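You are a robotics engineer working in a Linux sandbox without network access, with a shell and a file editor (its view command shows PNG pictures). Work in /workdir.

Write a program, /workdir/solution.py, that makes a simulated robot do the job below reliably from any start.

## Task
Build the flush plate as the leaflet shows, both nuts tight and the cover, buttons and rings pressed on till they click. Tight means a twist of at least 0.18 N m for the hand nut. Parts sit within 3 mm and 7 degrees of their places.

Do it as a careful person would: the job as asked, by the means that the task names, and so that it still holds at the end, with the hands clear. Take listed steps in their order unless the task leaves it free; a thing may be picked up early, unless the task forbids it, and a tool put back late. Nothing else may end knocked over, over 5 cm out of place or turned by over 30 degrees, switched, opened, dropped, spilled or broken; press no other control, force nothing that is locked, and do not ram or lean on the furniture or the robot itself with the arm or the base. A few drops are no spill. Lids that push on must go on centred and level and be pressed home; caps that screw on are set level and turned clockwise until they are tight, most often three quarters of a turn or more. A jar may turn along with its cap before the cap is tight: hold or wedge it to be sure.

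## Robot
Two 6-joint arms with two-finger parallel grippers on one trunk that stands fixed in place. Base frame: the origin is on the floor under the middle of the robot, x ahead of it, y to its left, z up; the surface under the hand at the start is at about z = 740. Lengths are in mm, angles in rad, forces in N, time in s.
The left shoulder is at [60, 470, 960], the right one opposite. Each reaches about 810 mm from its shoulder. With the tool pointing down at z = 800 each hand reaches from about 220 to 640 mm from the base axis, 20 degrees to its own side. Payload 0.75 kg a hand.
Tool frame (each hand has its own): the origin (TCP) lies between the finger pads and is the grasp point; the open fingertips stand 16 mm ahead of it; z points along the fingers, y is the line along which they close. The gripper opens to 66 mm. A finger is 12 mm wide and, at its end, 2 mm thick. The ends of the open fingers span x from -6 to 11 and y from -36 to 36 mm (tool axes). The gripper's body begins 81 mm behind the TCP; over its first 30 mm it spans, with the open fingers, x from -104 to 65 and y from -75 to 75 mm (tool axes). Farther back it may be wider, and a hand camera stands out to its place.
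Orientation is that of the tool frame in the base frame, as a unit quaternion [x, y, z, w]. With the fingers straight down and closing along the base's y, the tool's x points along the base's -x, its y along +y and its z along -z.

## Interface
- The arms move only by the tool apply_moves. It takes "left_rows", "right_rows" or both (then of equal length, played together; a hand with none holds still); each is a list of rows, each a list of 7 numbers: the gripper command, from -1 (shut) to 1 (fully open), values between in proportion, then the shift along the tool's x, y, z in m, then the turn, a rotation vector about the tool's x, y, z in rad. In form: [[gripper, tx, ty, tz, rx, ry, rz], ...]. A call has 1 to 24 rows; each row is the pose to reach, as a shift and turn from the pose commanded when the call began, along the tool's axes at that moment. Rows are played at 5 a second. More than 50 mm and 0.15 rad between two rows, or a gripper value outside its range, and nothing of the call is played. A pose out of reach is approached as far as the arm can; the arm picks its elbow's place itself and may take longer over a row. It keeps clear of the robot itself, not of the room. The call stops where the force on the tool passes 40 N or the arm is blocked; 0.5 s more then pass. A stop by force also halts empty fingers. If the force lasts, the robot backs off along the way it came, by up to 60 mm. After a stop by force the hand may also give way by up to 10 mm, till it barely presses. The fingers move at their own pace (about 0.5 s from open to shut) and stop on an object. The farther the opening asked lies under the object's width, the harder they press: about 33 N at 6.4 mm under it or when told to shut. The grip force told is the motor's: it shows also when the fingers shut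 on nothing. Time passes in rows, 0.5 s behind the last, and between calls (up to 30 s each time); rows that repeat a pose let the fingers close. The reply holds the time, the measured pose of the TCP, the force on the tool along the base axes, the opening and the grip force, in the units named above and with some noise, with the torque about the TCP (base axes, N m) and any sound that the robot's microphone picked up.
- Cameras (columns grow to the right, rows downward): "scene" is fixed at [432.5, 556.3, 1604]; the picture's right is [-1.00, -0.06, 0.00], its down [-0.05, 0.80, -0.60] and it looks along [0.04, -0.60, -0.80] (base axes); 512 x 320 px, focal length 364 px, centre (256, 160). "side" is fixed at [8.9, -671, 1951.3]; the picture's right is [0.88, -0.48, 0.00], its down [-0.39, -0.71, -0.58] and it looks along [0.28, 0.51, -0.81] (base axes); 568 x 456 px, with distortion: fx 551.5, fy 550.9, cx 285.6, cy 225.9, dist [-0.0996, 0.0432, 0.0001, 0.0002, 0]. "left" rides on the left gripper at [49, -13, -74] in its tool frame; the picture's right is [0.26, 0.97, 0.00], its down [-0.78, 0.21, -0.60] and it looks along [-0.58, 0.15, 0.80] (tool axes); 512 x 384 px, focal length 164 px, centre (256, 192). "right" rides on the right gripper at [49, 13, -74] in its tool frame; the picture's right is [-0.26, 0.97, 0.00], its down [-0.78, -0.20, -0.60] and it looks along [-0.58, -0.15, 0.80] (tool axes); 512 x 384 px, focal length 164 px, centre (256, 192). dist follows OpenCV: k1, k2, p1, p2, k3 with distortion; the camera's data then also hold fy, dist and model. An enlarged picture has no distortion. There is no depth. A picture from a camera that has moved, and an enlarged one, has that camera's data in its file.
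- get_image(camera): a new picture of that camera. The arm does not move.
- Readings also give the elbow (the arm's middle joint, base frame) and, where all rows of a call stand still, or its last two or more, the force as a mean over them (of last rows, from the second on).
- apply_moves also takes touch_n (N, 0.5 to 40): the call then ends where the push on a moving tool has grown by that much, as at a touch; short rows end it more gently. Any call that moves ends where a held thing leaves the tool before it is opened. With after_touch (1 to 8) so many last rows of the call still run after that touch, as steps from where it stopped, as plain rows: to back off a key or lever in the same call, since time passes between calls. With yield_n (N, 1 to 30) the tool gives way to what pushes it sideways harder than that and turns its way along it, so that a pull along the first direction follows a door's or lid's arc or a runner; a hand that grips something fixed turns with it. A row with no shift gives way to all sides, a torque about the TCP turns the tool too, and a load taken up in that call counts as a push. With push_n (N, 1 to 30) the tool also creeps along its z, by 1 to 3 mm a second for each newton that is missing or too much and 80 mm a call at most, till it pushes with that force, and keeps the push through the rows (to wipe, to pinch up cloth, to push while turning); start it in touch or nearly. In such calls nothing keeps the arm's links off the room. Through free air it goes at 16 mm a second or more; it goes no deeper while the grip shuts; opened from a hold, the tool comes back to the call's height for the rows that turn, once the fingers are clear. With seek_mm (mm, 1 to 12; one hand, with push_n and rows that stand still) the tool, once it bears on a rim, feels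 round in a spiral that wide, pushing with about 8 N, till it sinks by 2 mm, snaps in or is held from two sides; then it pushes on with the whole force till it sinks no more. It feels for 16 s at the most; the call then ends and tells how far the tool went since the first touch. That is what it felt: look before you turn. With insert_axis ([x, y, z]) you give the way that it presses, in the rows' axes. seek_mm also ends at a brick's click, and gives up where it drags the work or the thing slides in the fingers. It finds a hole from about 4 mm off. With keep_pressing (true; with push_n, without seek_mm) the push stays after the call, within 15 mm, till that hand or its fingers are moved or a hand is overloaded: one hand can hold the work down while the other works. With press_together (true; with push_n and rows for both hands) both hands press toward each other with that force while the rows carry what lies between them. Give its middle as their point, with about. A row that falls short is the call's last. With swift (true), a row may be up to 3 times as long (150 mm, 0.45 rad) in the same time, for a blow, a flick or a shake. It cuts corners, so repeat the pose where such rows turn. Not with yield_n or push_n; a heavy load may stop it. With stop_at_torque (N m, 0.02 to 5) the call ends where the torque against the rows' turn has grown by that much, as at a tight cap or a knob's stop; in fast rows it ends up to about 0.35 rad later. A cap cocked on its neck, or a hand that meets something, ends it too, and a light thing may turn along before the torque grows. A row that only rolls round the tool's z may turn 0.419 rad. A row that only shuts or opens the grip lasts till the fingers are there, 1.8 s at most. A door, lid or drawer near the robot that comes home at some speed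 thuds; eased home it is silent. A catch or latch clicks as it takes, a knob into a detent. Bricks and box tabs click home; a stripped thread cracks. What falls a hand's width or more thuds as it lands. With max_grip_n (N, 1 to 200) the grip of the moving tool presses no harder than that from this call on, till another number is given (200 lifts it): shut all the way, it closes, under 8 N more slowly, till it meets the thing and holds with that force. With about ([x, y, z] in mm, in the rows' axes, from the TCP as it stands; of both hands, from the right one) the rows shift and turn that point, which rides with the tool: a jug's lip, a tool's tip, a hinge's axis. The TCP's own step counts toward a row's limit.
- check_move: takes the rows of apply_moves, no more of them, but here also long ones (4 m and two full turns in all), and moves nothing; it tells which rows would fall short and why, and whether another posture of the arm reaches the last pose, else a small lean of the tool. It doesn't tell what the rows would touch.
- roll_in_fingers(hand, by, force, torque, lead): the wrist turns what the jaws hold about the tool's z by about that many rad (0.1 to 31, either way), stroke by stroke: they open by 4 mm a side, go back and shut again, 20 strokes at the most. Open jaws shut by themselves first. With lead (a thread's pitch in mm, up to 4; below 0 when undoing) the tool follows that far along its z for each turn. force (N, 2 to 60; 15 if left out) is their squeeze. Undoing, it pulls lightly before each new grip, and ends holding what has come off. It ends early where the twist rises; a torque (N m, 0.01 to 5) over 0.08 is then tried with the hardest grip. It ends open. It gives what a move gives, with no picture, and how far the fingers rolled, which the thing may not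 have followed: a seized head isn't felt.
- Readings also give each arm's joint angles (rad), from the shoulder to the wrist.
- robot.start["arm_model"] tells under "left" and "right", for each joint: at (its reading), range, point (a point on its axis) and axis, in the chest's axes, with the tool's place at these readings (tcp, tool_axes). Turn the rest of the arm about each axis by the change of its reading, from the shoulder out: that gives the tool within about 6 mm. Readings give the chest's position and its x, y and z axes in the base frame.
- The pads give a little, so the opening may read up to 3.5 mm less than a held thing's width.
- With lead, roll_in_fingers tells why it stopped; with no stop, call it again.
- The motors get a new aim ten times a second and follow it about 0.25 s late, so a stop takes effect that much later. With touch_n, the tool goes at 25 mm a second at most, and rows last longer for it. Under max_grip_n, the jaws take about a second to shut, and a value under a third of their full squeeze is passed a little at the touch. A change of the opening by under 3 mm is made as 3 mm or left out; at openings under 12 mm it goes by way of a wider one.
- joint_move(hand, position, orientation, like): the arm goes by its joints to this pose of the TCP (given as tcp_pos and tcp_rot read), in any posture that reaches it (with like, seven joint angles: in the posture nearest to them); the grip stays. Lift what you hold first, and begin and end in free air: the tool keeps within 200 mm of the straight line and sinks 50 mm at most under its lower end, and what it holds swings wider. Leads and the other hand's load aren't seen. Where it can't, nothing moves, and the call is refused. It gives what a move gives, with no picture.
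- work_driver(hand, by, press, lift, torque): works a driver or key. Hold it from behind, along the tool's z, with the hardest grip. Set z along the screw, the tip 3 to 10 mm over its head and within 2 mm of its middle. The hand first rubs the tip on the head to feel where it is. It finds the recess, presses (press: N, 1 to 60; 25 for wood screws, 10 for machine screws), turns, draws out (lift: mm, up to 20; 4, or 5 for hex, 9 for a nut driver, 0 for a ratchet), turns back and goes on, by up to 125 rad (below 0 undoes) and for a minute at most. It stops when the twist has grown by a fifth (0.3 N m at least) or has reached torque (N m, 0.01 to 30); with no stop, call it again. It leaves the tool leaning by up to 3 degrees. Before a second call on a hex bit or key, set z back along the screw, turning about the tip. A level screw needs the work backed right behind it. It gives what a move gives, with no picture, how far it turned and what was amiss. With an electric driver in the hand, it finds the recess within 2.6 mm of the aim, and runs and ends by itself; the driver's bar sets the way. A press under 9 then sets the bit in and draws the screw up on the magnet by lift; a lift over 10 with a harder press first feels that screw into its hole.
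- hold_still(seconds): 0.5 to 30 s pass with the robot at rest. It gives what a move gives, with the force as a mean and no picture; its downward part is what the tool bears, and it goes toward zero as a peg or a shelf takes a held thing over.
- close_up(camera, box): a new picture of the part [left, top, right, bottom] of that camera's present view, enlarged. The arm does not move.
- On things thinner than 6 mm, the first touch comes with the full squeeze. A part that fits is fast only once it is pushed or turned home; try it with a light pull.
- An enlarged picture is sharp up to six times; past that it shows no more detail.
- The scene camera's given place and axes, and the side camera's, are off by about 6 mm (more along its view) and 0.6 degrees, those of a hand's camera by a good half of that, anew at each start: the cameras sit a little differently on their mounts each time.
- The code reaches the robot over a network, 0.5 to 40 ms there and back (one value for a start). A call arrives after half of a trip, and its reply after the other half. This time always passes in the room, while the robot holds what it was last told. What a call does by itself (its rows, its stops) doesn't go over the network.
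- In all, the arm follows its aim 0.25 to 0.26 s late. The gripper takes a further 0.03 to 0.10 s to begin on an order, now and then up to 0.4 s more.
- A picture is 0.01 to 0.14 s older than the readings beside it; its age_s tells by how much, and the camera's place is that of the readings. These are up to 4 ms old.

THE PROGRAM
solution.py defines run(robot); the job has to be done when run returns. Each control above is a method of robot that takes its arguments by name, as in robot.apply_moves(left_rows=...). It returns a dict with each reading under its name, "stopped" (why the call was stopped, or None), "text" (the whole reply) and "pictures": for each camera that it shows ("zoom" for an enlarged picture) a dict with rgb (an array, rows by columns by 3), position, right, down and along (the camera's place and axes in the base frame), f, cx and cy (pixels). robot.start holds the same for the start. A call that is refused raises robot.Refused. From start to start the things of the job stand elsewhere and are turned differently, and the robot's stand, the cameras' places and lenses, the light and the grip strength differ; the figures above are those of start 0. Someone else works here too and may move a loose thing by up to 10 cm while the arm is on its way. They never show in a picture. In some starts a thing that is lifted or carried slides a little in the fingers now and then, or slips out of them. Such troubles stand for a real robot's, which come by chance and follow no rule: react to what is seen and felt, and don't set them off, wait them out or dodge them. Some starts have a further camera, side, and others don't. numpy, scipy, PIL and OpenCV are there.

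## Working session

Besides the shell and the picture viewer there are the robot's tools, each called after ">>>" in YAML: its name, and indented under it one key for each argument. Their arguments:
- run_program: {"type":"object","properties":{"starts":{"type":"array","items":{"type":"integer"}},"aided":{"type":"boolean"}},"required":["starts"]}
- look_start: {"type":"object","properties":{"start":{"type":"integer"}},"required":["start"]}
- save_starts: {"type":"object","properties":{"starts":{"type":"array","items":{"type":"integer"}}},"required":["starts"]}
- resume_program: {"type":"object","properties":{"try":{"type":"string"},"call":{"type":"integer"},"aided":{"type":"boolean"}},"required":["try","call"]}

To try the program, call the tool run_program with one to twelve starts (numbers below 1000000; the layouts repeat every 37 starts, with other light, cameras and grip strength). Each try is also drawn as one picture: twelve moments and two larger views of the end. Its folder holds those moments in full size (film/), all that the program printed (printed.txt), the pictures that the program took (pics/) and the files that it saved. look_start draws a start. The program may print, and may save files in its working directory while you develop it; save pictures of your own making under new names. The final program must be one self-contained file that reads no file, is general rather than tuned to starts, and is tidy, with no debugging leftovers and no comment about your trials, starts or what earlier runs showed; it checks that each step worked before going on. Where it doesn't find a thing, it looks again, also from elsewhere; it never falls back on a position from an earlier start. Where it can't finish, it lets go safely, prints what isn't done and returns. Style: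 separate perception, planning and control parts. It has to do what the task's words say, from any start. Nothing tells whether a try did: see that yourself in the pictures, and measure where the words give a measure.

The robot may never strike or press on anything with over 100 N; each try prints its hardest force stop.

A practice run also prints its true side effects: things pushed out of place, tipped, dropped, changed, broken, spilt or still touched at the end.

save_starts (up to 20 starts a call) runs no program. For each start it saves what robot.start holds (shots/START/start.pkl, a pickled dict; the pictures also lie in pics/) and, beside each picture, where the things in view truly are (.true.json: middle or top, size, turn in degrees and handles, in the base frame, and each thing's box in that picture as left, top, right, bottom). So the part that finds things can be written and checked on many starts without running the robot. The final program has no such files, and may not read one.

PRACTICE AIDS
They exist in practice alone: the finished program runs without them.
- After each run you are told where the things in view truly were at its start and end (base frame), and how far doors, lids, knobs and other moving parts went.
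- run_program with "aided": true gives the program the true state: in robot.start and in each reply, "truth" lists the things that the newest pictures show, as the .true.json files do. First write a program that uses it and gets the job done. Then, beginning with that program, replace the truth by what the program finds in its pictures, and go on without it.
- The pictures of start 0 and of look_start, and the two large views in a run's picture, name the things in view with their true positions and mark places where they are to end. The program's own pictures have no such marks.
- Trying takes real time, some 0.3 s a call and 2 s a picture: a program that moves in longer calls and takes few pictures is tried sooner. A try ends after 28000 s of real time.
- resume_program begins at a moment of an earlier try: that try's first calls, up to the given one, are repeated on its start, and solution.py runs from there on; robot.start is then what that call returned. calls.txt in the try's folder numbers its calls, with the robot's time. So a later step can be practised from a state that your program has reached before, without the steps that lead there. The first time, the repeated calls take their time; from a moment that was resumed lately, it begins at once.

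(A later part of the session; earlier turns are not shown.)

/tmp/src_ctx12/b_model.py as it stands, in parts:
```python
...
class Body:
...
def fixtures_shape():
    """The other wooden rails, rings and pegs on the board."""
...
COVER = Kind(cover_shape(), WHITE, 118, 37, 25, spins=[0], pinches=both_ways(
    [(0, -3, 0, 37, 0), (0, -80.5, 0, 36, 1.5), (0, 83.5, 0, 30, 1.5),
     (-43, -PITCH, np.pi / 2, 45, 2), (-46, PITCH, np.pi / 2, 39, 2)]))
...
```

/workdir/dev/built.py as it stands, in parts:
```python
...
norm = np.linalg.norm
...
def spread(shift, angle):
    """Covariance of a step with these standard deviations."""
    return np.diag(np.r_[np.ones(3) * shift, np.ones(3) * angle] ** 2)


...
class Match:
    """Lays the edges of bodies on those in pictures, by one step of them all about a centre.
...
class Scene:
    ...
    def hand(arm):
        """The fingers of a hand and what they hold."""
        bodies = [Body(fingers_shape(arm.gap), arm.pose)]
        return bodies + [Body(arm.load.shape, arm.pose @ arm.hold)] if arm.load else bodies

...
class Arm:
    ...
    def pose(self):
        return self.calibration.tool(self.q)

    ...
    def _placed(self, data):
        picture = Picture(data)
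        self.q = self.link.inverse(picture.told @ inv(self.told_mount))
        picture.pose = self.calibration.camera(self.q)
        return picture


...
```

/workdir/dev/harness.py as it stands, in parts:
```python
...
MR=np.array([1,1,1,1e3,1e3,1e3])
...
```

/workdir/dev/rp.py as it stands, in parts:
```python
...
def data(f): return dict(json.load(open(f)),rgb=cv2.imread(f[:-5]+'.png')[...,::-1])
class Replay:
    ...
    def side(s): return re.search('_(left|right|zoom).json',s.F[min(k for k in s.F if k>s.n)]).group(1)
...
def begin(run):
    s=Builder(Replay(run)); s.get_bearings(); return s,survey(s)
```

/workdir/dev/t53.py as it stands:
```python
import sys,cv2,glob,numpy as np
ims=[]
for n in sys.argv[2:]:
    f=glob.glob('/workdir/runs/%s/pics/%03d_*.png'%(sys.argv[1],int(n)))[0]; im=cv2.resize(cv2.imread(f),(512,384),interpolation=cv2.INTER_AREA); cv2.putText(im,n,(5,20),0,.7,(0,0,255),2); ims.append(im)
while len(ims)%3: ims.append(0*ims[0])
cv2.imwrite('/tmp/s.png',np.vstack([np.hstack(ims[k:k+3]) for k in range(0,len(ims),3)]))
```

```bash
cd /workdir; cat src/e_plan.py
```

```text
# ======================================================================================
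# Planning
# ======================================================================================

LONGEST_STRETCH = 596.0
NEAREST_WRIST = 200.0  # along the base's x, to stay clear of the trunk
TRAVEL_HEIGHT = 80.0  # of the fingertips and of what they hold
STROKE_STEP = 0.135  # turn round a nut in one row
TRAVEL_STEP = np.array([0.06, 0.06, 0.1, 0.12, 0.12, 0.13])  # of each joint in one row


def pinching(spot, heading, tilt):
    """The tool's pose with the pads over a spot, and the fingertips' lowest edge at its height."""
    rotation = pointing(heading, tilt)
    return frame(spot + Z * (6 * np.cos(tilt) + 5 * abs(np.sin(tilt))) - rotation @ PINCH, rotation)


class Grip:
    """A way to hold a part: the tool's pose in the part's frame, and the width between the pads."""

    def __init__(self, tool, tilt, width, cost, spare=14):
        self.tool, self.tilt, self.width, self.cost = tool, tilt, width, cost + 2.5 * tilt ** 2
        self.opening = min(width + spare, 66)


def grips(kind, pose):
    """The ways to take a part that has this pose."""
    found = [Grip(pinching((x, y, kind.tips), heading, tilt), tilt, width, cost)
             for x, y, heading, width, cost in kind.pinches for tilt in np.radians(np.arange(-10, 51, 5))]
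    if kind is COVER:  # a finger that leans far fits into a hole only farther on and farther from its rim
        found += [Grip(pinching(put(level(x, y, kind.tips, heading), 4 * X), heading, tilt), tilt, width, cost, 22)
                  for x, y, heading, width, cost in kind.pinches for tilt in np.radians((35, 40, 45))]
    elif kind.round and tilt_of(pose) > 0.05:
        waist, along = put(pose, Z * kind.waist), np.arctan2(pose[1, 2], pose[0, 2])
        found += [Grip(inv(pose) @ pinching(waist - Z * depth, heading, tilt), tilt, 2 * kind.radius, 8 / depth)
                  for depth in (7, 4.5, 2) for heading in (along, along + np.pi)
                  for tilt in np.radians(np.arange(-40, 56, 5))]
    return found


def squeezed(kind, hold, tool_in_part):
    """A part's pose in the tool's frame once the pads have centred it, and squared it if it is round."""
    spot = put(hold @ tool_in_part, PINCH)
    askew = turn_of((hold @ tool_in_part)[:3, :3]) * (1, 0, 1) * kind.round
    return nudged(hold, -np.r_[Y * spot[1], askew], spot)


def room_for_tool(poses, gap, bodies):
    """The least room that the hand has at these poses, after an allowance that grows up the hand."""
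    local = tool_points(gap)
    allowance = 0.07 * norm(local - PINCH, axis=1).clip(10, 150) - 0.7
    points = np.vstack([put(pose, local) for pose in poses])
    return (clearance(points, bodies).reshape(len(poses), -1) - allowance).min()


def points_down(tool):
    return tool[2, 2] < -0.45


def stretch_strain(stretch):
    return np.where((stretch > 200) & (stretch < LONGEST_STRETCH), (np.maximum(stretch - 545, 0) / 42) ** 2, np.inf)


def strain(calibration, tool, force=0.0):
    """How hard it is for an arm to work at a pose, pressing down; infinite where it cannot."""
    link, in_base = calibration.link, inv(calibration.base) @ tool
    cost = float(stretch_strain(link.stretch(in_base))) if points_down(tool) else np.inf
    if np.isinf(cost) or put(in_base, -Z * link.hand)[0] < NEAREST_WRIST:
        return np.inf
    q = calibration.true_joints(tool) - calibration.values[4:10]
    q[1] += 0.0025 * force
    if (q < link.low + 0.06).any() or (q > link.high - 0.03).any() or abs(q[3]) > 1.5 or q[4] < 0.25:
        return np.inf
    return cost + 0.15 * q[3] ** 2 + 0.12 * q[5] ** 2


def best_tool(calibration, tools, gap, bodies, limit=np.inf, force=0.0):
    """The cost and the best of some tool poses, each of which is to be reached from above."""
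    best = limit, None
    for cost, k in sorted((strain(calibration, tool, force), k) for k, tool in enumerate(tools)):
        if cost >= best[0]:
            break
        room = room_for_tool([raised(tools[k], height) for height in (0, 12, 30)], gap, bodies)
        cost += 2 * max(0, 1 - room / 2) ** 2
        if room > 0 and cost < best[0]:
            best = cost, tools[k]
    return best if best[1] is not None else (np.inf, None)


def spun(kind, pose, tool_in_part):
    """The tool poses for all the turns of a part that come to the same."""
    return [pose @ level(0, 0, 0, spin) @ tool_in_part for spin in kind.spins]


class Move:
    """One arm takes a part from `source` with a grip, at the tool pose `take`, and sets it down at `place`."""

    def __init__(self, arm, grip, source, take, place, cost):
        self.arm, self.grip, self.source, self.take, self.place, self.cost = arm, grip, source, take, place, cost


def plan_move(arms, kind, source, targets, bodies):
    """The best move of a part from one pose to any of some others, or None."""
    options = []
    for arm in arms:
        for grip in grips(kind, source):
            ends = [[tool for pose in poses for tool in spun(kind, pose, grip.tool)] for poses in ([source], targets)]
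            least = grip.cost + sum(min(strain(arm.calibration, tool) for tool in tools) for tools in ends)
            options.append((least, len(options), arm, grip, ends))
    best = None
    for least, _, arm, grip, (takes, sets) in sorted(options):
        if least >= (best.cost if best else np.inf):
            break
        take_cost, take = best_tool(arm.calibration, takes, grip.opening, bodies + [Body(kind.shape, source)])
        if take is not None:
            set_cost, tool = best_tool(arm.calibration, sets, grip.width + 8, bodies)
            if grip.cost + take_cost + set_cost < (best.cost if best else np.inf):
                best = Move(arm, grip, source, take, tool @ inv(grip.tool), grip.cost + take_cost + set_cost)
    return best


def plan_direct(arms, kind, source, target, bodies):
    return plan_move(arms, kind, source, [target], bodies)


def free_places(kind, bodies):
    """Poses in which a part can stand on the board or on the back plate, and a cost for each."""
    cells, spots = grid(BOARD[0] - 100, BOARD[1] + 100, 2), grid(BOARD[0] + 36, BOARD[1] - 36, 8).reshape(-1, 2)
    heights, around = relief(cells, bodies), grid([-kind.radius] * 2, [kind.radius] * 2, 3).reshape(-1, 2)
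    solids = [around[kind.shape.distance(np.c_[around, np.full(len(around), z)]) <= 0] for z in (1, kind.height - 4)]
    places, costs = [], []
    for floor in (0, PLATE_TOP):
        rooms = [2 * distance_transform_edt(heights < floor + z) - 1 for z in (1, 30 if kind is COVER else 1)]
        for yaw in np.arange(0, 2 * np.pi / len(kind.spins) - 0.01, np.pi / 12):
            under = [tuple(np.round((spots.T[:, :, None] + (turn(Z * yaw)[:2, :2] @ solid.T)[:, None]
                                     - cells[0, 0, :, None, None]) / 2).astype(int)) for solid in solids]
            room = np.minimum(*[room[covered].min(1) for room, covered in zip(rooms, under)])
            free = (room > 2.5) & ((heights[under[0]] > floor - 1).mean(1) > 0.75)
            places += [level(x, y, floor, yaw) for x, y in spots[free]]
            costs += list(1.5 * np.maximum(0, 1 - room[free] / 14))
    return np.array(places).reshape(-1, 4, 4), np.array(costs)


def plan_relay(arms, kind, source, target, bodies):
    """A move to a free place from which the part can be taken on to its target, or None."""
    places, crowding = free_places(kind, bodies)
    costs = crowding.copy()
    for end in (source, target):
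        least = np.full(len(places), np.inf)
        for arm in arms:
            for grip in (grip for grip in grips(kind, end) if points_down(grip.tool)):
                cost = grip.cost + best_tool(arm.calibration, spun(kind, end, grip.tool), grip.opening, bodies)[0]
                if np.isfinite(cost):
                    tools = spun(kind, inv(arm.calibration.base) @ places, grip.tool)
                    least = np.minimum(least, cost + stretch_strain(arm.link.stretch(np.array(tools))).min(0))
        costs += least
    relays = []
    for _ in range(30):
        if len(relays) >= 4 or not np.isfinite(costs).any():
            break
        place, extra = places[costs.argmin()], crowding[costs.argmin()]
        costs[(norm(places[:, :3, 3] - place[:3, 3], axis=1) < 20) & (places[:, :3, 0] @ place[:3, 0] > 0.99)] = np.inf
        first = plan_direct(arms, kind, source, place, bodies)
        second = first and plan_direct(arms, kind, place, target, bodies)
        if second:
            first.cost += second.cost + extra
            relays.append(first)
    return min(relays, key=lambda move: move.cost, default=None)


def plan_aside(arms, kind, source, bodies):
    """A move to a roomy place on the board near by, or None."""
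    places, costs = free_places(kind, bodies)
    costs += norm(places[:, :3, 3] - source[:3, 3], axis=1) / 200 + places[:, 2, 3]
    return plan_move(arms, kind, source, places[np.argsort(costs)[:12:3]], bodies)


def plan_righting(arms, kind, source, target, bodies):
    """A move that leaves a toppled part on a roomy place, as near to standing as can be, or None."""
    places, crowding = free_places(kind, bodies)
    spots = []
    for place in places[np.argsort(crowding + norm(places[:, :2, 3] - (-110, 0), axis=1) / 600 + places[:, 2, 3])]:
        if len(spots) < 4 and all(norm(place[:3, 3] - spot[:3, 3]) > 80 for spot in spots):
            spots.append(place)
    for tilt in np.radians((15, 45, 70, 80, 90, 100)):
        if tilt < tilt_of(source) + 0.2:
            targets = [raised(spot, 2) @ kind.grounded(k * np.pi / 6, tilt) for spot in spots for k in range(12)]
            if move := plan_move(arms, kind, source, targets, bodies):
                return move
    return None


def plan_rest(arm, bodies):
    """A free place near by on which an arm can set down what it holds, as level as its hold allows."""
    kind, hinge = arm.load.kind, arm.hold[1, :3]
    places, crowding = free_places(kind, bodies)
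    for height, lean in [(3, 0)] + [(8, lean) for lean in (0, 20, -20, 45, -45, 70, -70, 90, -90, 135, -135, 180)]:
        tools = np.array(spun(kind, places, raised(kind.grounded(0, np.radians(lean), hinge), height) @ inv(arm.hold)))
        costs = stretch_strain(arm.link.stretch(inv(arm.calibration.base) @ tools)).min(0)
        for k in np.argsort(costs + crowding + norm(places[:, :3, 3] - arm.pose[:3, 3], axis=1) / 200)[:120:3]:
            tool = best_tool(arm.calibration, tools[:, k], arm.gap + 8, bodies)[1]
            if tool is not None:
                return raised(tool @ arm.hold, -height)
    return places[crowding.argmin()]


def within_reach(calibration, pose, stretch=585):
    """The pose, drawn toward the shoulder as far as the arm would be stretched more than that."""
    wrist = pose[:3, 3] - pose[:3, 2] * calibration.link.hand - put(calibration.base, calibration.link.shoulder)
    return shifted(pose, -unit(wrist) * max(0, norm(wrist) - stretch))


def route(calibration, start, goal, points, bodies):
    """Joint postures that take the hand up, across and down. `points` ride with the tool."""
    def room(postures):
        return [clearance(put(calibration.tool(q), points), bodies).min() for q in postures]

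    ends = [within_reach(calibration, raised(pose, max(0, TRAVEL_HEIGHT - put(pose, points)[:, 2].min())), 592)
            for pose in (start, goal)]
    best = None
    for back in (0, 30, 60, 100, 150):
        aside = [within_reach(calibration, shifted(end, (-back, 0, back / 3))) for end in ends] if back else []
        stops = [calibration.joints(pose, 1) for pose in (start, ends[0], *aside, ends[1], goal)]
        legs = [np.linspace(a, b, int(np.abs((b - a) / TRAVEL_STEP).max()) + 2)[1:] for a, b in zip(stops, stops[1:])]
        lack = min(25, *room([stops[1], stops[-2]])) - min(room(np.vstack(legs[1:-1])))
        if best is None or lack < best[0]:
            best = lack, np.vstack(legs)
        if lack < 3:
            break
    return best[1]


def plan_strokes(arm, nut, bodies):
    """The cost and the tool poses of the best clockwise stroke round a nut at this pose."""
    shoulder = put(arm.calibration.base, arm.link.shoulder)
    headings = np.arctan2(*(nut[:3, 3] - shoulder)[1::-1]) - np.arange(-12, 13) * STROKE_STEP
    best = np.inf, None
    for tilt in np.radians(np.arange(0, 51, 5)):
        tools = [pinching(put(nut, Z * NUT.tips), heading, tilt) for heading in headings]
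        strains = np.array([strain(arm.calibration, tool) for tool in tools])
        for k in np.flatnonzero(np.isfinite(strains)):
            if room_for_tool([tools[k]], 2 * NUT.radius + 14, bodies) < 0.5:
                strains[k] = np.inf
        for first in range(len(tools)):
            for last in range(first + 5, len(tools) + 1):
                cost = 40 / (last - first - 1) + 4 * tilt ** 2 + strains[first:last].max()
                if cost < best[0]:
                    best = cost, tools[first:last]
    return best


def view_pose(arm, target, bodies, distance=250, lean=0.8, aside=0.0):
    """A pose of the tool, leaning away from the shoulder, that has a point in the upper half of
    the camera's picture, which the fingers leave free."""
    target, calibration = np.array(target, float), arm.calibration
    heading = np.arctan2(*(target - put(calibration.base, arm.link.shoulder))[1::-1])
    rotation = pointing(heading + aside, lean)
    camera = rotation @ calibration.camera_in_tool[:3]
    pose = frame(target - camera[:, :3] @ unit((0, -0.5, 1)) * distance - camera[:, 3], rotation)
    while room_for_tool([within_reach(calibration, pose)], arm.OPEN, bodies) < 25:
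        pose = shifted(pose, (-10, 0, 3))
    return within_reach(calibration, pose)


def parking_pose(arm):
    side = np.sign(arm.link.shoulder[1])
    return arm.calibration.base @ frame(arm.link.shoulder + (220, -90 * side, 40), pointing(-0.4 * side, 0.1))


def plan_press(arms, spot, gap, bodies):
    """The arm and the tool's pose with which the fingertips best press down on a spot."""
    best = np.inf, None, None
    for arm in arms:
        for tilt in np.radians(np.arange(5, 51, 5)):
            rotations = [pointing(heading, tilt) for heading in np.arange(24) * np.pi / 12]
            tools = [frame(spot + 3 * Z - rotation @ TIP, rotation) for rotation in rotations]
            cost, tool = best_tool(arm.calibration, tools, gap, bodies, force=30)
            if cost + 4 * tilt ** 2 < best[0]:
                best = cost + 4 * tilt ** 2, arm, raised(tool, -3)
    return best[1:]
```

```bash
cd /workdir/runs/056_start322; ls pics/*.png | sed 's/pics\///' | awk -F_ '$1>=540 && $1<=625' | tr '\n' ' '; ls film; cd ../../dev; cat t50.py; cat rp.py; sed -n 1,183p ../src/b_model.py
```

```text
544_right.png 545_zoom.png 554_right.png 555_zoom.png 557_zoom.png 559_left.png 560_zoom.png 563_zoom.png 564_left.png 565_zoom.png 576_zoom.png 577_left.png 578_zoom.png 582_right.png 583_zoom.png 587_left.png 588_zoom.png 598_left.png 599_zoom.png 601_left.png 602_zoom.png 610_left.png 611_zoom.png 613_left.png 614_zoom.png 618_left.png 619_zoom.png 620_zoom.png 00_0s.png
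01_63s.png
02_98s.png
03_125s.png
04_183s.png
05_263s.png
06_371s.png
07_518s.png
08_717s.png
09_845s.png
10_990s.png
11_1144s.png
"""plate against board through a run"""
from rp import *
s,pics=begin(sys.argv[1]); R=s.robot; sc=s.scene; lo,hi=int(sys.argv[2]),int(sys.argv[3]); R.n=lo
for n in sorted(R.F):
    if not lo<n<hi or 'zoom' in R.F[n]: continue
    a=s.arms['right' in os.path.basename(R.F[n])]; p=a._placed(data(R.F[n]))
    if norm(p.pose[:2,3])>220: continue
    a.gap=40; hand=sc.hand(a); ms=[max((Match([p],b,spread(4,.015),np.zeros(3),hand+o,seed=k) for k in range(2)),key=lambda m:m.share) for b,o in (([sc.board,sc.leaflet],[sc.plate]),([sc.plate],[]))]
    print(n,a.side[0],'board',ms[0].step*MR,'%.2f'%ms[0].share,'plate-board',(ms[1].step-ms[0].step)*MR,'%.2f'%ms[1].share)
"""offline replay of the pictures of a self-contained run"""
from harness import *
import re
def files(run): return {int(os.path.basename(f)[:-5].split('_')[0]):f for f in glob.glob('/workdir/runs/%s/pics/*.json'%run) if 'true' not in f and not os.path.basename(f).startswith('000')}
def data(f): return dict(json.load(open(f)),rgb=cv2.imread(f[:-5]+'.png')[...,::-1])
class Replay:
    Refused=Trouble
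    def __init__(s,run):
        s.F=files(run); s.start=shot(int(run.split('start')[1]))[0]; s.n=0
    def nxt(s): s.n=min(k for k in s.F if k>s.n); return data(s.F[s.n])
    def side(s): return re.search('_(left|right|zoom).json',s.F[min(k for k in s.F if k>s.n)]).group(1)
    def get_image(s,camera): return {'pictures':{camera:s.nxt()}}
    def close_up(s,camera,box): return {'pictures':{'zoom':s.nxt()}}
def survey(s):
    R=s.robot; pics=[]
    for k in range(8):
        a=s.arms[R.side()=='right']; p=a.mosaic(); s.scene.locate(a,[p]); pics.append(s.scene.prepare(a,p))
    return pics
def begin(run):
    s=Builder(Replay(run)); s.get_bearings(); return s,survey(s)


# ======================================================================================
# Models of the things and of the robot
# ======================================================================================

class Shape:
    """A rigid shape: samples along its edges, for matching pictures, and the solids it fills.

    A sample holds its place, its tangent, the normals of the two faces that meet there, its
    spacing, how well it shows when both faces are seen, and its number along the edge."""

    def __init__(self):
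        self.edges, self.walls, self.solids = np.zeros((0, 15)), [], []

    @staticmethod
    def _samples(points, tangent, face_a, face_b, spacing, crease):
        one = np.ones((len(points), 1))
        return np.hstack([points, tangent * one, face_a * one, face_b * one, spacing * one, crease * one,
                          np.arange(len(points))[:, None]])

    def line(self, p, q, face_a, face_b, crease=1.0):
        p, q = np.array(p, float), np.array(q, float)
        count = 8 * int(np.ceil(norm(q - p) / 12))
        points = p + (q - p) * ((np.arange(count) + 0.5) / count)[:, None]
        self.edges = np.vstack([self.edges, self._samples(points, unit(q - p), unit(face_a), unit(face_b),
                                                          norm(q - p) / count, crease)])
        return self

    def prism(self, corners, bottom, top, which='tsb', crease=1.0):
        """Top, side and bottom edges of an upright prism whose corners run anticlockwise."""
        corners = np.c_[corners, np.zeros(len(corners))]
        for p, q, r in zip(corners, np.roll(corners, -1, 0), np.roll(corners, -2, 0)):
            face = np.cross(q - p, Z)
            if 't' in which:
                self.line(p + Z * top, q + Z * top, face, Z, crease)
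            if 'b' in which:
                self.line(p + Z * bottom, q + Z * bottom, face, -Z, crease)
            if 's' in which:
                self.line(q + Z * bottom, q + Z * top, face, np.cross(r - q, Z), crease)
        return self

    def box(self, low, high, which='', holes=()):
        """A solid box with upright holes (x, y, radius), and those of its edges that are named."""
        (x0, y0, z0), (x1, y1, z1) = low, high = np.sort([low, high], axis=0)
        self.solids.append((np.vstack([np.eye(3), -np.eye(3)]), np.r_[high, -low], None, holes))
        return self.prism([(x0, y0), (x1, y0), (x1, y1), (x0, y1)], z0, z1, which)

    def hull(self, points):
        planes = np.unique(np.round(ConvexHull(points).equations, 6), axis=0)
        self.solids.append((planes[:, :3], -planes[:, 3], None, ()))
        return self

    def tube(self, bore, radius, bottom, top, at=(0, 0)):
        self.solids.append((np.array([Z, -Z]), np.array([top, -bottom]), (*at, radius), [(*at, bore)] * bool(bore)))
        return self

    def lathe(self, profile, at=(0, 0), crease=0.5):
        """Edges of a turned profile of (radius, z) points that has the material on its left."""
        profile = np.array(profile, float)
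        way = unit(np.diff(profile, axis=0))
        for (radius, z), before, after in zip(profile[1:], way, way[1:]):
            count = int(max(32, 2 ** np.ceil(np.log2(8 * radius))))
            angle = np.arange(count) * 2 * np.pi / count
            out = np.c_[np.cos(angle), np.sin(angle), 0 * angle]
            faces = [out * w[1] - Z * w[0] for w in (before, after)]
            self.edges = np.vstack([self.edges, self._samples(out * radius + (*at, z), np.cross(Z, out), *faces,
                                                              2 * np.pi * radius / count, crease)])
        self.walls += [(np.array([*at, 0.0]), p[0], p[1], q[1]) for p, q, w in zip(profile, profile[1:], way)
                       if w[1] > 0.98 and q[1] - p[1] > 2]
        return self

    def samples(self, eye):
        """The edge samples, with the outlines that round walls have as seen from a point."""
        rows = [self.edges]
        for axis, radius, bottom, top in self.walls:
            toward = (eye - axis) * (1, 1, 0)
            if norm(toward) < 1.2 * radius:
                continue
            cosine, toward = radius / norm(toward), unit(toward)
            for side in (-1, 1):
                out = toward * cosine + np.cross(Z, toward) * side * np.sqrt(1 - cosine ** 2)
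                heights = bottom + (top - bottom) * (np.arange(16)[:, None] + 0.5) / 16
                rows.append(self._samples(axis + out * radius + Z * heights, Z, out + 0.2 * toward,
                                          out - 0.2 * toward, (top - bottom) / 16, 1))
        return np.vstack(rows)

    def first_hit(self, origin, rays, graze=0.0):
        """How far unit rays run till they enter a solid and stay in it for more than a graze."""
        def through_circle(x, y, radius):
            offset, flat = origin[:2] - (x, y), rays[:, :2]
            a, b = (flat ** 2).sum(1) + 1e-12, flat @ offset
            square = b * b - a * (offset @ offset - radius ** 2)
            half = np.sqrt(np.maximum(square, 0))
            return np.where(square > 0, (-b - half) / a, np.inf), np.where(square > 0, (half - b) / a, -np.inf)

        nearest = np.full(len(rays), np.inf)
        for normals, levels, circle, holes in self.solids:
            slope = normals @ rays.T
            slope[np.abs(slope) < 1e-9] = 1e-9
            cross = (levels - normals @ origin)[:, None] / slope
            enter, leave = np.where(slope < 0, cross, -np.inf).max(0), np.where(slope > 0, cross, np.inf).min(0)
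            if circle:
                a, b = through_circle(*circle)
                enter, leave = np.maximum(enter, a), np.minimum(leave, b)
            for hole in holes:
                a, b = through_circle(*hole)
                enter = np.where((a <= enter + graze) & (b > enter), b, enter)
            nearest = np.where((leave > enter + graze) & (enter > 0), np.minimum(nearest, enter), nearest)
        return nearest

    def distance(self, points):
        """A lower bound on the distance of points from the solids; negative inside."""
        nearest = np.full(len(points), np.inf)
        for normals, levels, circle, holes in self.solids:
            away = (normals @ points.T - levels[:, None]).max(0)
            if circle:
                away = np.maximum(away, np.hypot(*(points[:, :2] - circle[:2]).T) - circle[2])
            for x, y, radius in holes:
                away = np.maximum(away, radius - np.hypot(*(points[:, :2] - (x, y)).T))
            nearest = np.minimum(nearest, away)
        return nearest


class Body:
    def __init__(self, shape, pose=None):
        self.shape, self.pose = shape, np.eye(4) if pose is None else pose


def clearance(points, bodies):
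    """For each point, its least distance from the bodies."""
    return np.min([body.shape.distance(put(inv(body.pose), points)) for body in bodies], axis=0)


def relief(cells, bodies):
    """The height of the bodies' tops over points."""
    eye = Z * 1e5
    rays = unit(cells.reshape(-1, 2) @ np.eye(2, 3) - eye)
    hits = [body.shape.first_hit(put(inv(body.pose), eye), rays @ body.pose[:3, :3]) for body in bodies]
    return (eye[2] + np.min(hits, axis=0) * rays[:, 2]).reshape(cells.shape[:-1])


# The back plate and what goes on it. Heights count from the board.
PLATE_TOP, POST_TOP, SOCKET_TOP, STUD_TOP = 8.0, 40.9, 18.1, 34.1
PITCH = 42.0  # studs (along x), sockets and cover holes (along y) lie this far from the middle
PLATE_HALF, COVER_HALF = np.array([60.8, 93.8]), np.array([65, 98])
COUNTER, BOARD_HEIGHT = -9.0, 749.0  # the counter's top, and the board's height over the floor
BOARD = np.array([[-160.0, -340.0], [220.0, 320.0]])


def plate_shape():
    shape = Shape().box((*-PLATE_HALF, 0), (*PLATE_HALF, PLATE_TOP - 0.45), 't')
    for a in (-1, 1):
        for b in (-1, 1):
            shape.box((a * 51.05, b * 84.2, PLATE_TOP), (a * 60.95, b * 93.8, POST_TOP), 'ts')
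        shape.lathe([(15, PLATE_TOP), (10, PLATE_TOP), (10, SOCKET_TOP - 0.9), (9.1, SOCKET_TOP), (7.2, SOCKET_TOP),
                     (6.3, SOCKET_TOP - 0.9), (6.3, PLATE_TOP)], (0, a * PITCH))
        shape.tube(6.3, 10, PLATE_TOP, SOCKET_TOP, (0, a * PITCH))
        shape.lathe([(2.93, PLATE_TOP), (2.93, STUD_TOP - 1), (1.95, STUD_TOP), (0, STUD_TOP)], (a * PITCH, 0))
        shape.tube(0, 3, PLATE_TOP, STUD_TOP, (a * PITCH, 0))
    return shape


def board_shape():
    """The board with the wooden blocks that hold the back plate."""
    shape = Shape().box((*BOARD[0], COUNTER), (*BOARD[1], -0.6))
    (x0, y0), (x1, y1) = BOARD
    shape.line((x0, y0, -0.6), (x0, y1, -0.6), -X, Z)
    for b, y in ((-1, y0), (1, y1)):
        shape.line((x0, y, -0.6), (x1, y, -0.6), b * Y, Z)
        for a in (-1, 1):
            shape.box((a * 39.55, b * 94.7, 0), (a * 69.4, b * 102.35, 7), 'ts')
            shape.box((a * 61.7, b * 72.6, 0), (a * 69.4, b * 102.35, 7), 'ts')
    return shape


def leaflet_shape():
    low, high = [[np.array([104.6 + 0.24 * z, y, z]) for y in (-280.5, 140.5)] for z in (0.5, 296)]
    face = (-1, 0, 0.24)
    shape = Shape().line(*low, face, -Z).line(low[0], high[0], face, -Y).line(low[1], high[1], face, Y)
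    return shape.hull(low + high + [(219, y, 0) for y in (-280, 140)])
```

```bash
cd /workdir/dev; cat > t54.py <<'E'
"""cover against board through a run"""
from rp import *
s,pics=begin(sys.argv[1]); R=s.robot; sc=s.scene; lo,hi=int(sys.argv[2]),int(sys.argv[3]); R.n=lo
cov=sc.parts[7]; body=Body(COVER.shape,cov.seat)
for n in sorted(R.F):
    if not lo<n<hi or 'zoom' in R.F[n]: continue
    a=s.arms['right' in os.path.basename(R.F[n])]; p=a._placed(data(R.F[n]))
    if norm(p.pose[:2,3])>420: continue
    a.gap=40; hand=sc.hand(a); ms=[max((Match([p],b,spread(5,.02),np.zeros(3),hand+o,seed=k) for k in range(3)),key=lambda m:m.share) for b,o in (([sc.board,sc.leaflet,Body(fixtures_shape())],[body]),([body],[]))]
    print(n,a.side[0],'board',ms[0].step*MR,'%.2f'%ms[0].share,'cover-board',(ms[1].step-ms[0].step)*MR,'%.2f'%ms[1].share)
E
PYTHONPATH=$PYTHONPATH:. python t54.py 056_start322 575 660; python t53.py 056_start322 560 565 576 578 583 588; sed -n 206,431p ../src/b_model.py
```

```text
577 l board [ -3.28   1.5    0.49  -0.37  -2.6  -10.58] 0.55 cover-board [ 1.03  1.6   1.51  2.   -9.1  10.95] 0.77
582 r board [ 1.64  0.49  1.97 -0.54 -9.18  4.19] 0.75 cover-board [-2.44  1.23 -0.5  -6.49  3.07 -7.04] 0.78
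587 l board [ 2.24  3.34  1.92  1.13 11.39 11.58] 0.81 cover-board [ -4.94   0.36  -1.2   -2.24 -11.85  -7.  ] 0.75
598 l board [ 2.29  3.21  2.06 -0.26 11.48 11.65] 0.76 cover-board [ -4.6    0.93  -2.62  -1.96 -12.54  -7.89] 0.81
601 l board [-2.45  2.47 -1.65 -5.08  1.39 -5.39] 0.75 cover-board [-0.21  0.3   1.26  1.11 -2.53  2.93] 0.72
610 l board [-2.22  2.47 -1.52 -5.41  1.69 -4.27] 0.85 cover-board [ 0.45  0.12  0.74  1.37 -1.4   2.09] 0.62
613 l board [  3.56   6.59   0.44  -0.31   4.27 -11.11] 0.50 cover-board [-5.74 -2.35 -0.42  1.13 -4.95 15.18] 0.74
618 l board [  0.17  10.06   0.08 -12.38  -5.52 -39.48] 0.54 cover-board [-2.34 -5.77 -0.23 11.2   2.44 43.22] 0.78
631 l board [  0.63  10.34   0.51  -9.95  -0.14 -42.79] 0.47 cover-board [-2.76 -6.41 -0.63  7.47 -2.84 45.96] 0.78
635 l board [ 3.36  4.89 -0.59 -0.46  1.8   0.4 ] 0.48 cover-board [-5.47 -0.44  0.2   0.63 -2.78  1.13] 0.79
638 l board [ 3.41  3.9   1.07 -4.82  3.21  9.1 ] 0.84 cover-board [-5.67  0.77 -1.41  4.98 -4.77 -6.93] 0.71
646 l board [ 3.8   5.12 -0.83 -1.74  0.08  3.5 ] 0.71 cover-board [-6.08 -0.5   0.41  0.64 -1.34 -1.36] 0.76
652 r board [-5.61 -6.25 -0.9   3.37 20.68  2.61] 0.56 cover-board [  0.47  13.24   2.91   4.1  -12.35  -8.23] 0.90
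        shape.lathe([(radius + 2, 10), (radius, 10), (radius, 0), (radius + 2, 0)], (x, y), 0.7)
    return shape.box((-16, -64, 0), (16, 64, 10), holes=wide).box((-54, -13, 0), (54, 13, 10), holes=narrow)


COVER_HOLES = [(0, PITCH, 26.8), (0, -PITCH, 20.9)]


def cover_shape():
    corners = np.array([(-1, -1), (1, -1), (1, 1), (-1, 1)])
    shape = Shape().prism(corners * COVER_HALF, 0, 37, 't').prism(corners * (COVER_HALF - 0.35), 0.3, 37, 'sb')
    for x, y, radius in COVER_HOLES:
        shape.lathe([(radius + 5, 37), (radius, 37), (radius, 33.3), (radius + 5, 33.3)], (x, y), 1)
    for a in (-1, 1):
        shape.box((a * 62, -98, 0), (a * 65, 98, 37)).box((-65, a * 95, 0), (65, a * 98, 37))
    return shape.box((-65, -98, 33), (65, 98, 37), holes=COVER_HOLES)


def rod_shape():
    return Shape().lathe([(0, 0), (5, 0), (6, 1), (6, 33), (5, 34), (0, 34)]).tube(0, 6, 0, 34)


def spring_shape():
    """The tube whose outline is nearest to that of the coils."""
    bore, radius, bottom, top = 7.45, 8.65, 0.75, 13.25
    profile = [(bore, 7), (bore, bottom), (radius, bottom), (radius, top), (bore, top), (bore, 7)]
    return Shape().lathe(profile, crease=0).tube(bore, radius, bottom, top)


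def nut_shape():
    shape = Shape().lathe([(0, 0), (8, 0), (8, 6), (13.3, 6), (14.05, 6.8), (14.05, 16), (13.1, 17), (4.4, 17),
                           (3.4, 16), (3.4, 0)])
    return shape.tube(3.4, 14, 6, 17).tube(3.4, 8, 0, 6)


def button_shape(radius):
    edge = radius + 0.15
    shape = Shape().lathe([(0, 0), (10, 0), (10, 10), (edge - 1.3, 10), (edge, 11.3), (edge, 22.5),
                           (edge - 1.55, 24), (0, 24)])
    return shape.tube(0, radius, 10, 24).tube(0, 10, 0, 10)


def ring_shape(radius):
    bore, spigot = radius - 5.8, radius - 3
    shape = Shape().lathe([(bore, 5), (bore, 0.7), (bore + 0.7, 0), (spigot, 0), (spigot, 5), (radius - 0.7, 5),
                           (radius, 5.6), (radius, 10.15), (radius - 0.8, 11), (bore + 0.8, 11), (bore, 10.15),
                           (bore, 5)])
    return shape.tube(bore, radius, 5, 11).tube(bore, spigot, 0, 5)


PINCH = np.array([2.6, 0, 10])  # the middle of the pads' ends, in the tool frame
TIP = np.array([7.6, 0, 16])  # the edge of the fingertips that is lowest when the tool leans


def finger_corners(gap, side):
    """Corners of a finger's cross-sections, from its tip to its root, in the tool frame."""
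    sections = [(16, -2.4, 7.6, -0.1, 1.7), (-24, -16.6, 15.5, 3.95, 20), (-48, -25, 27, 5, 36), (-85, -30, 27, 5, 36)]
    return np.array([[(x, side * (gap / 2 + y), z) for x, y in ((x1, y0), (x1, y1), (x0, y1), (x0, y0))]
                     for z, x0, x1, y0, y1 in sections])


def fingers_shape(gap):
    shape = Shape()
    for side in (-1, 1):
        corners = finger_corners(gap, side)
        tip, base = corners[:2]
        faces = np.cross(np.roll(tip, -1, 0) - tip, base - tip)
        faces *= np.sign(((tip - corners[:2].mean((0, 1))) * faces).sum(1))[:, None]
        for k in range(4):
            shape.line(tip[k], tip[(k + 1) % 4], faces[k], Z, 0.5).line(tip[k], base[k], faces[k - 1], faces[k], 0.5)
        shape.hull(corners[:2].reshape(-1, 3)).hull(corners[1:].reshape(-1, 3))
    return shape


def box_points(low, high, spacing):
    """Points on the faces of a box, at most a spacing apart."""
    axes = [np.linspace(a, b, int((b - a) / spacing) + 2) for a, b in zip(low, high)]
    points = np.stack(np.meshgrid(*axes), -1).reshape(-1, 3)
    return points[(np.isclose(points, low) | np.isclose(points, high)).any(1)]


# Boxes round the gripper's body, its camera, its bracket and the wrist, and how finely to sample each.
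HAND_BOXES = [((-32, -77, -100), (32, 77, -66), 12), ((30, -30, -105), (66, 30, -70), 12),
              ((-116, -24, -140), (-40, 24, -92), 16), ((-40, -36, -235), (36, 36, -100), 24)]
HAND_POINTS = np.vstack([box_points(*box) for box in HAND_BOXES])


def hand_shape():
    shape = Shape()
    for low, high, _ in HAND_BOXES:
        shape.box(low, high)
    return shape


def tool_points(gap):
    """Points on the hand and on its fingers, in the tool frame."""
    points = [HAND_POINTS]
    for side in (-1, 1):
        corners = finger_corners(gap, side)
        for lower, upper, rings in zip(corners, corners[1:3], (10, 4)):
            for along in np.arange(rings) / rings:
                ring = lower + (upper - lower) * along
                points += [ring + (np.roll(ring, 1, 0) - ring) * k / 3 for k in range(3)]
    return np.vstack(points)


# Colours as logarithms relative to the board's wood: brightness, red over green and blue over green,
# and how far each may stray.
WHITE, BLACK = ((0.4, -0.17, 0.3), (0.35, 0.1, 0.13)), ((-0.95, -0.2, 0.32), (0.4, 0.13, 0.16))
RED, BLUE = ((-0.6, 0.8, 0.12), (0.7, 0.35, 0.25)), ((-0.45, -0.45, 0.8), (0.7, 0.22, 0.24))
STEEL, GOLD = ((-0.1, -0.13, 0.26), (0.55, 0.1, 0.13)), ((-0.1, 0, -0.2), (0.6, 0.15, 0.35))


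class Kind:
    """What is known of a kind of part.

    `pinches` are the places where it can be taken: x, y, the heading along the pads, the width
    between them and a cost. The fingertips reach down to the height `tips` on it. `spins` are the
    turns about its axis that leave it alike. `topples` are the tilts, in degrees, at which it can
    lie when it does not stand; then it is taken at the height `waist` along its axis."""

    def __init__(self, shape, colour, radius, height, tips, waist=None, topples=(), pinches=None, spins=None,
                 reversible=False):
        self.shape, self.radius, self.height, self.tips, self.waist = shape, radius, height, tips, waist
        self.colour, self.topples, self.reversible = np.array(colour), np.radians(topples), reversible
        self.round = pinches is None
        self.pinches = pinches or [(0, 0, 0, 2 * radius, 0)]
        self.spins = spins or np.arange(24) * np.pi / 12
        self.middle = Z * height / 2
        points = np.random.default_rng(0).uniform(-1, 1, (8000, 3)) * (radius, radius, height / 2) + self.middle
        depths = shape.distance(points)
        self.core = points[depths < depths.min() / 3][:32]

    def grounded(self, yaw, tilt, hinge=Y):
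        """Its pose when it touches level ground, with its middle over the origin."""
        rotation = turn(Z * yaw) @ turn(hinge * tilt)
        return frame((*-(rotation @ self.middle)[:2], -(self.shape.edges[:, :3] @ rotation[2]).min()), rotation)

    def attitudes(self, toppled):
        """The poses in which it can rest on level ground."""
        if toppled:
            return [self.grounded(k * np.pi / 6, tilt) for tilt in self.topples for k in range(12 if tilt < 3 else 1)]
        return [self.grounded(yaw, 0) for yaw in np.arange(0, 2 * np.pi / len(self.spins) - 0.01, np.pi / 12)]

    def readings(self, pose):
        """The poses that a part can be taken to have: one that lies may have either end for its top."""
        flipped = pose @ frame(Z * self.height, turn(Y * np.pi))
        return [one for one in ([pose, flipped] if self.reversible else [pose]) if one is pose or tilt_of(one) < 2]


def both_ways(pinches):
    return [(x, y, heading + back, width, cost) for x, y, heading, width, cost in pinches for back in (0, np.pi)]


BRACE = Kind(brace_shape(), BLACK, 66, 10, 1.5, spins=[0, np.pi], pinches=both_ways(
    [(-x, 0, 0, 26, x / 60) for x in (32, 44)] + [(0, y, np.pi / 2, 32, y / 60) for y in (29, 42, 55)]))
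COVER = Kind(cover_shape(), WHITE, 118, 37, 25, spins=[0], pinches=both_ways(
    [(0, -3, 0, 37, 0), (0, -80.5, 0, 36, 1.5), (0, 83.5, 0, 30, 1.5),
     (-43, -PITCH, np.pi / 2, 45, 2), (-46, PITCH, np.pi / 2, 39, 2)]))
NUT = Kind(nut_shape(), WHITE, 13.6, 17, 5, 11.5, (45, 65, 90, 180))
RED_ROD, BLUE_ROD = [Kind(rod_shape(), colour, 6, 34, 17, 23, (90,), reversible=True) for colour in (RED, BLUE)]
SPRING = Kind(spring_shape(), STEEL, 9, 14, 2.5, 7, (90,), reversible=True)
BUTTONS = [Kind(button_shape(radius), WHITE, radius, 24, 16, 17, (45, 90, 180)) for radius in (23, 17)]
RINGS = [Kind(ring_shape(radius), GOLD, radius, 11, 4.5, 7, (18, 180)) for radius in (29.6, 23.65)]
(LARGE_BUTTON, SMALL_BUTTON), (LARGE_RING, SMALL_RING) = BUTTONS, RINGS


class Part(Body):
    """A part: where it is believed to be, and where it belongs.

    On its way down it first meets what takes it at the height `entry`, and comes to rest at the
    height `rest`, give or take its `leeway`, until it is screwed or pressed home."""

    def __init__(self, name, kind, place, entry, rest, home):
        super().__init__(kind.shape)
        self.name, self.kind, self.seat, self.entry, self.rest = name, kind, level(*place, home), entry, rest
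        self.leeway = 1.6 if kind in RINGS else 3.0
        self.pose, self.seated, self.secured, self.tries = None, False, False, 0
        self.last_seen, self.sought_at = None, []

    def lose(self):
        self.pose, self.seated, self.last_seen, self.sought_at = None, False, self.pose, []

    @property
    def in_place(self):
        """Whether it lies on what takes it, about as far down as it goes by itself."""
        return self.pose is not None and self.lines_up(self.pose, self.rest + self.leeway, self.leeway / 20)

    def round_button(self, pose):
        """Whether it is a ring that has its button in it at this pose, though it may have missed its hole."""
        return self.kind in RINGS and self.lines_up(pose, self.entry - 4, 0.3, 6)

    def lines_up(self, pose, height, tilt, shift=3.0):
        """Whether a pose is in line with its place, within this height, tilt and shift."""
        turned = 0 if self.kind.round else np.abs(wrap(yaw_of(pose) - np.array(self.kind.spins))).min()
        return (norm(pose[:2, 3] - self.seat[:2, 3]) < shift and self.seat[2, 3] - 3 < pose[2, 3] < height
                and tilt_of(pose) < tilt and turned < 0.06)

    @property
    def proud(self):
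        """How far it stands above its home."""
        return self.pose[2, 3] - self.seat[2, 3]

    def at(self, height):
        return raised(self.seat, height - self.seat[2, 3])

    def corners(self, pose=None):
        reach = self.kind.radius * (1 if self.kind.round else 0.8)
        return put(self.pose if pose is None else pose,
                   [(x, y, z) for x in (-reach, reach) for y in (-reach, reach) for z in (0, self.kind.height)])


def parts_list():
    """The parts in the leaflet's order."""
    middle, red, blue = (0, 0), (0, PITCH), (0, -PITCH)
    return [Part('cross brace', BRACE, middle, STUD_TOP, 8, 8),
            Part('far hand nut', NUT, (PITCH, 0), STUD_TOP, 24, 18),
            Part('near hand nut', NUT, (-PITCH, 0), STUD_TOP, 24, 18),
            Part('red push rod', RED_ROD, red, SOCKET_TOP, 8, 8),
            Part('blue push rod', BLUE_ROD, blue, SOCKET_TOP, 8, 8),
            Part('spring on the red rod', SPRING, red, 42, 18, 18),
            Part('spring on the blue rod', SPRING, blue, 42, 18, 18),
            Part('cover plate', COVER, middle, POST_TOP, 10, 9),
            Part('large flush button', LARGE_BUTTON, red, 42, 33, 32),
            Part('small flush button', SMALL_BUTTON, blue, 42, 33, 32),
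            Part('large trim ring', LARGE_RING, red, 56, 42, 41),
            Part('small trim ring', SMALL_RING, blue, 56, 42, 41)]
```

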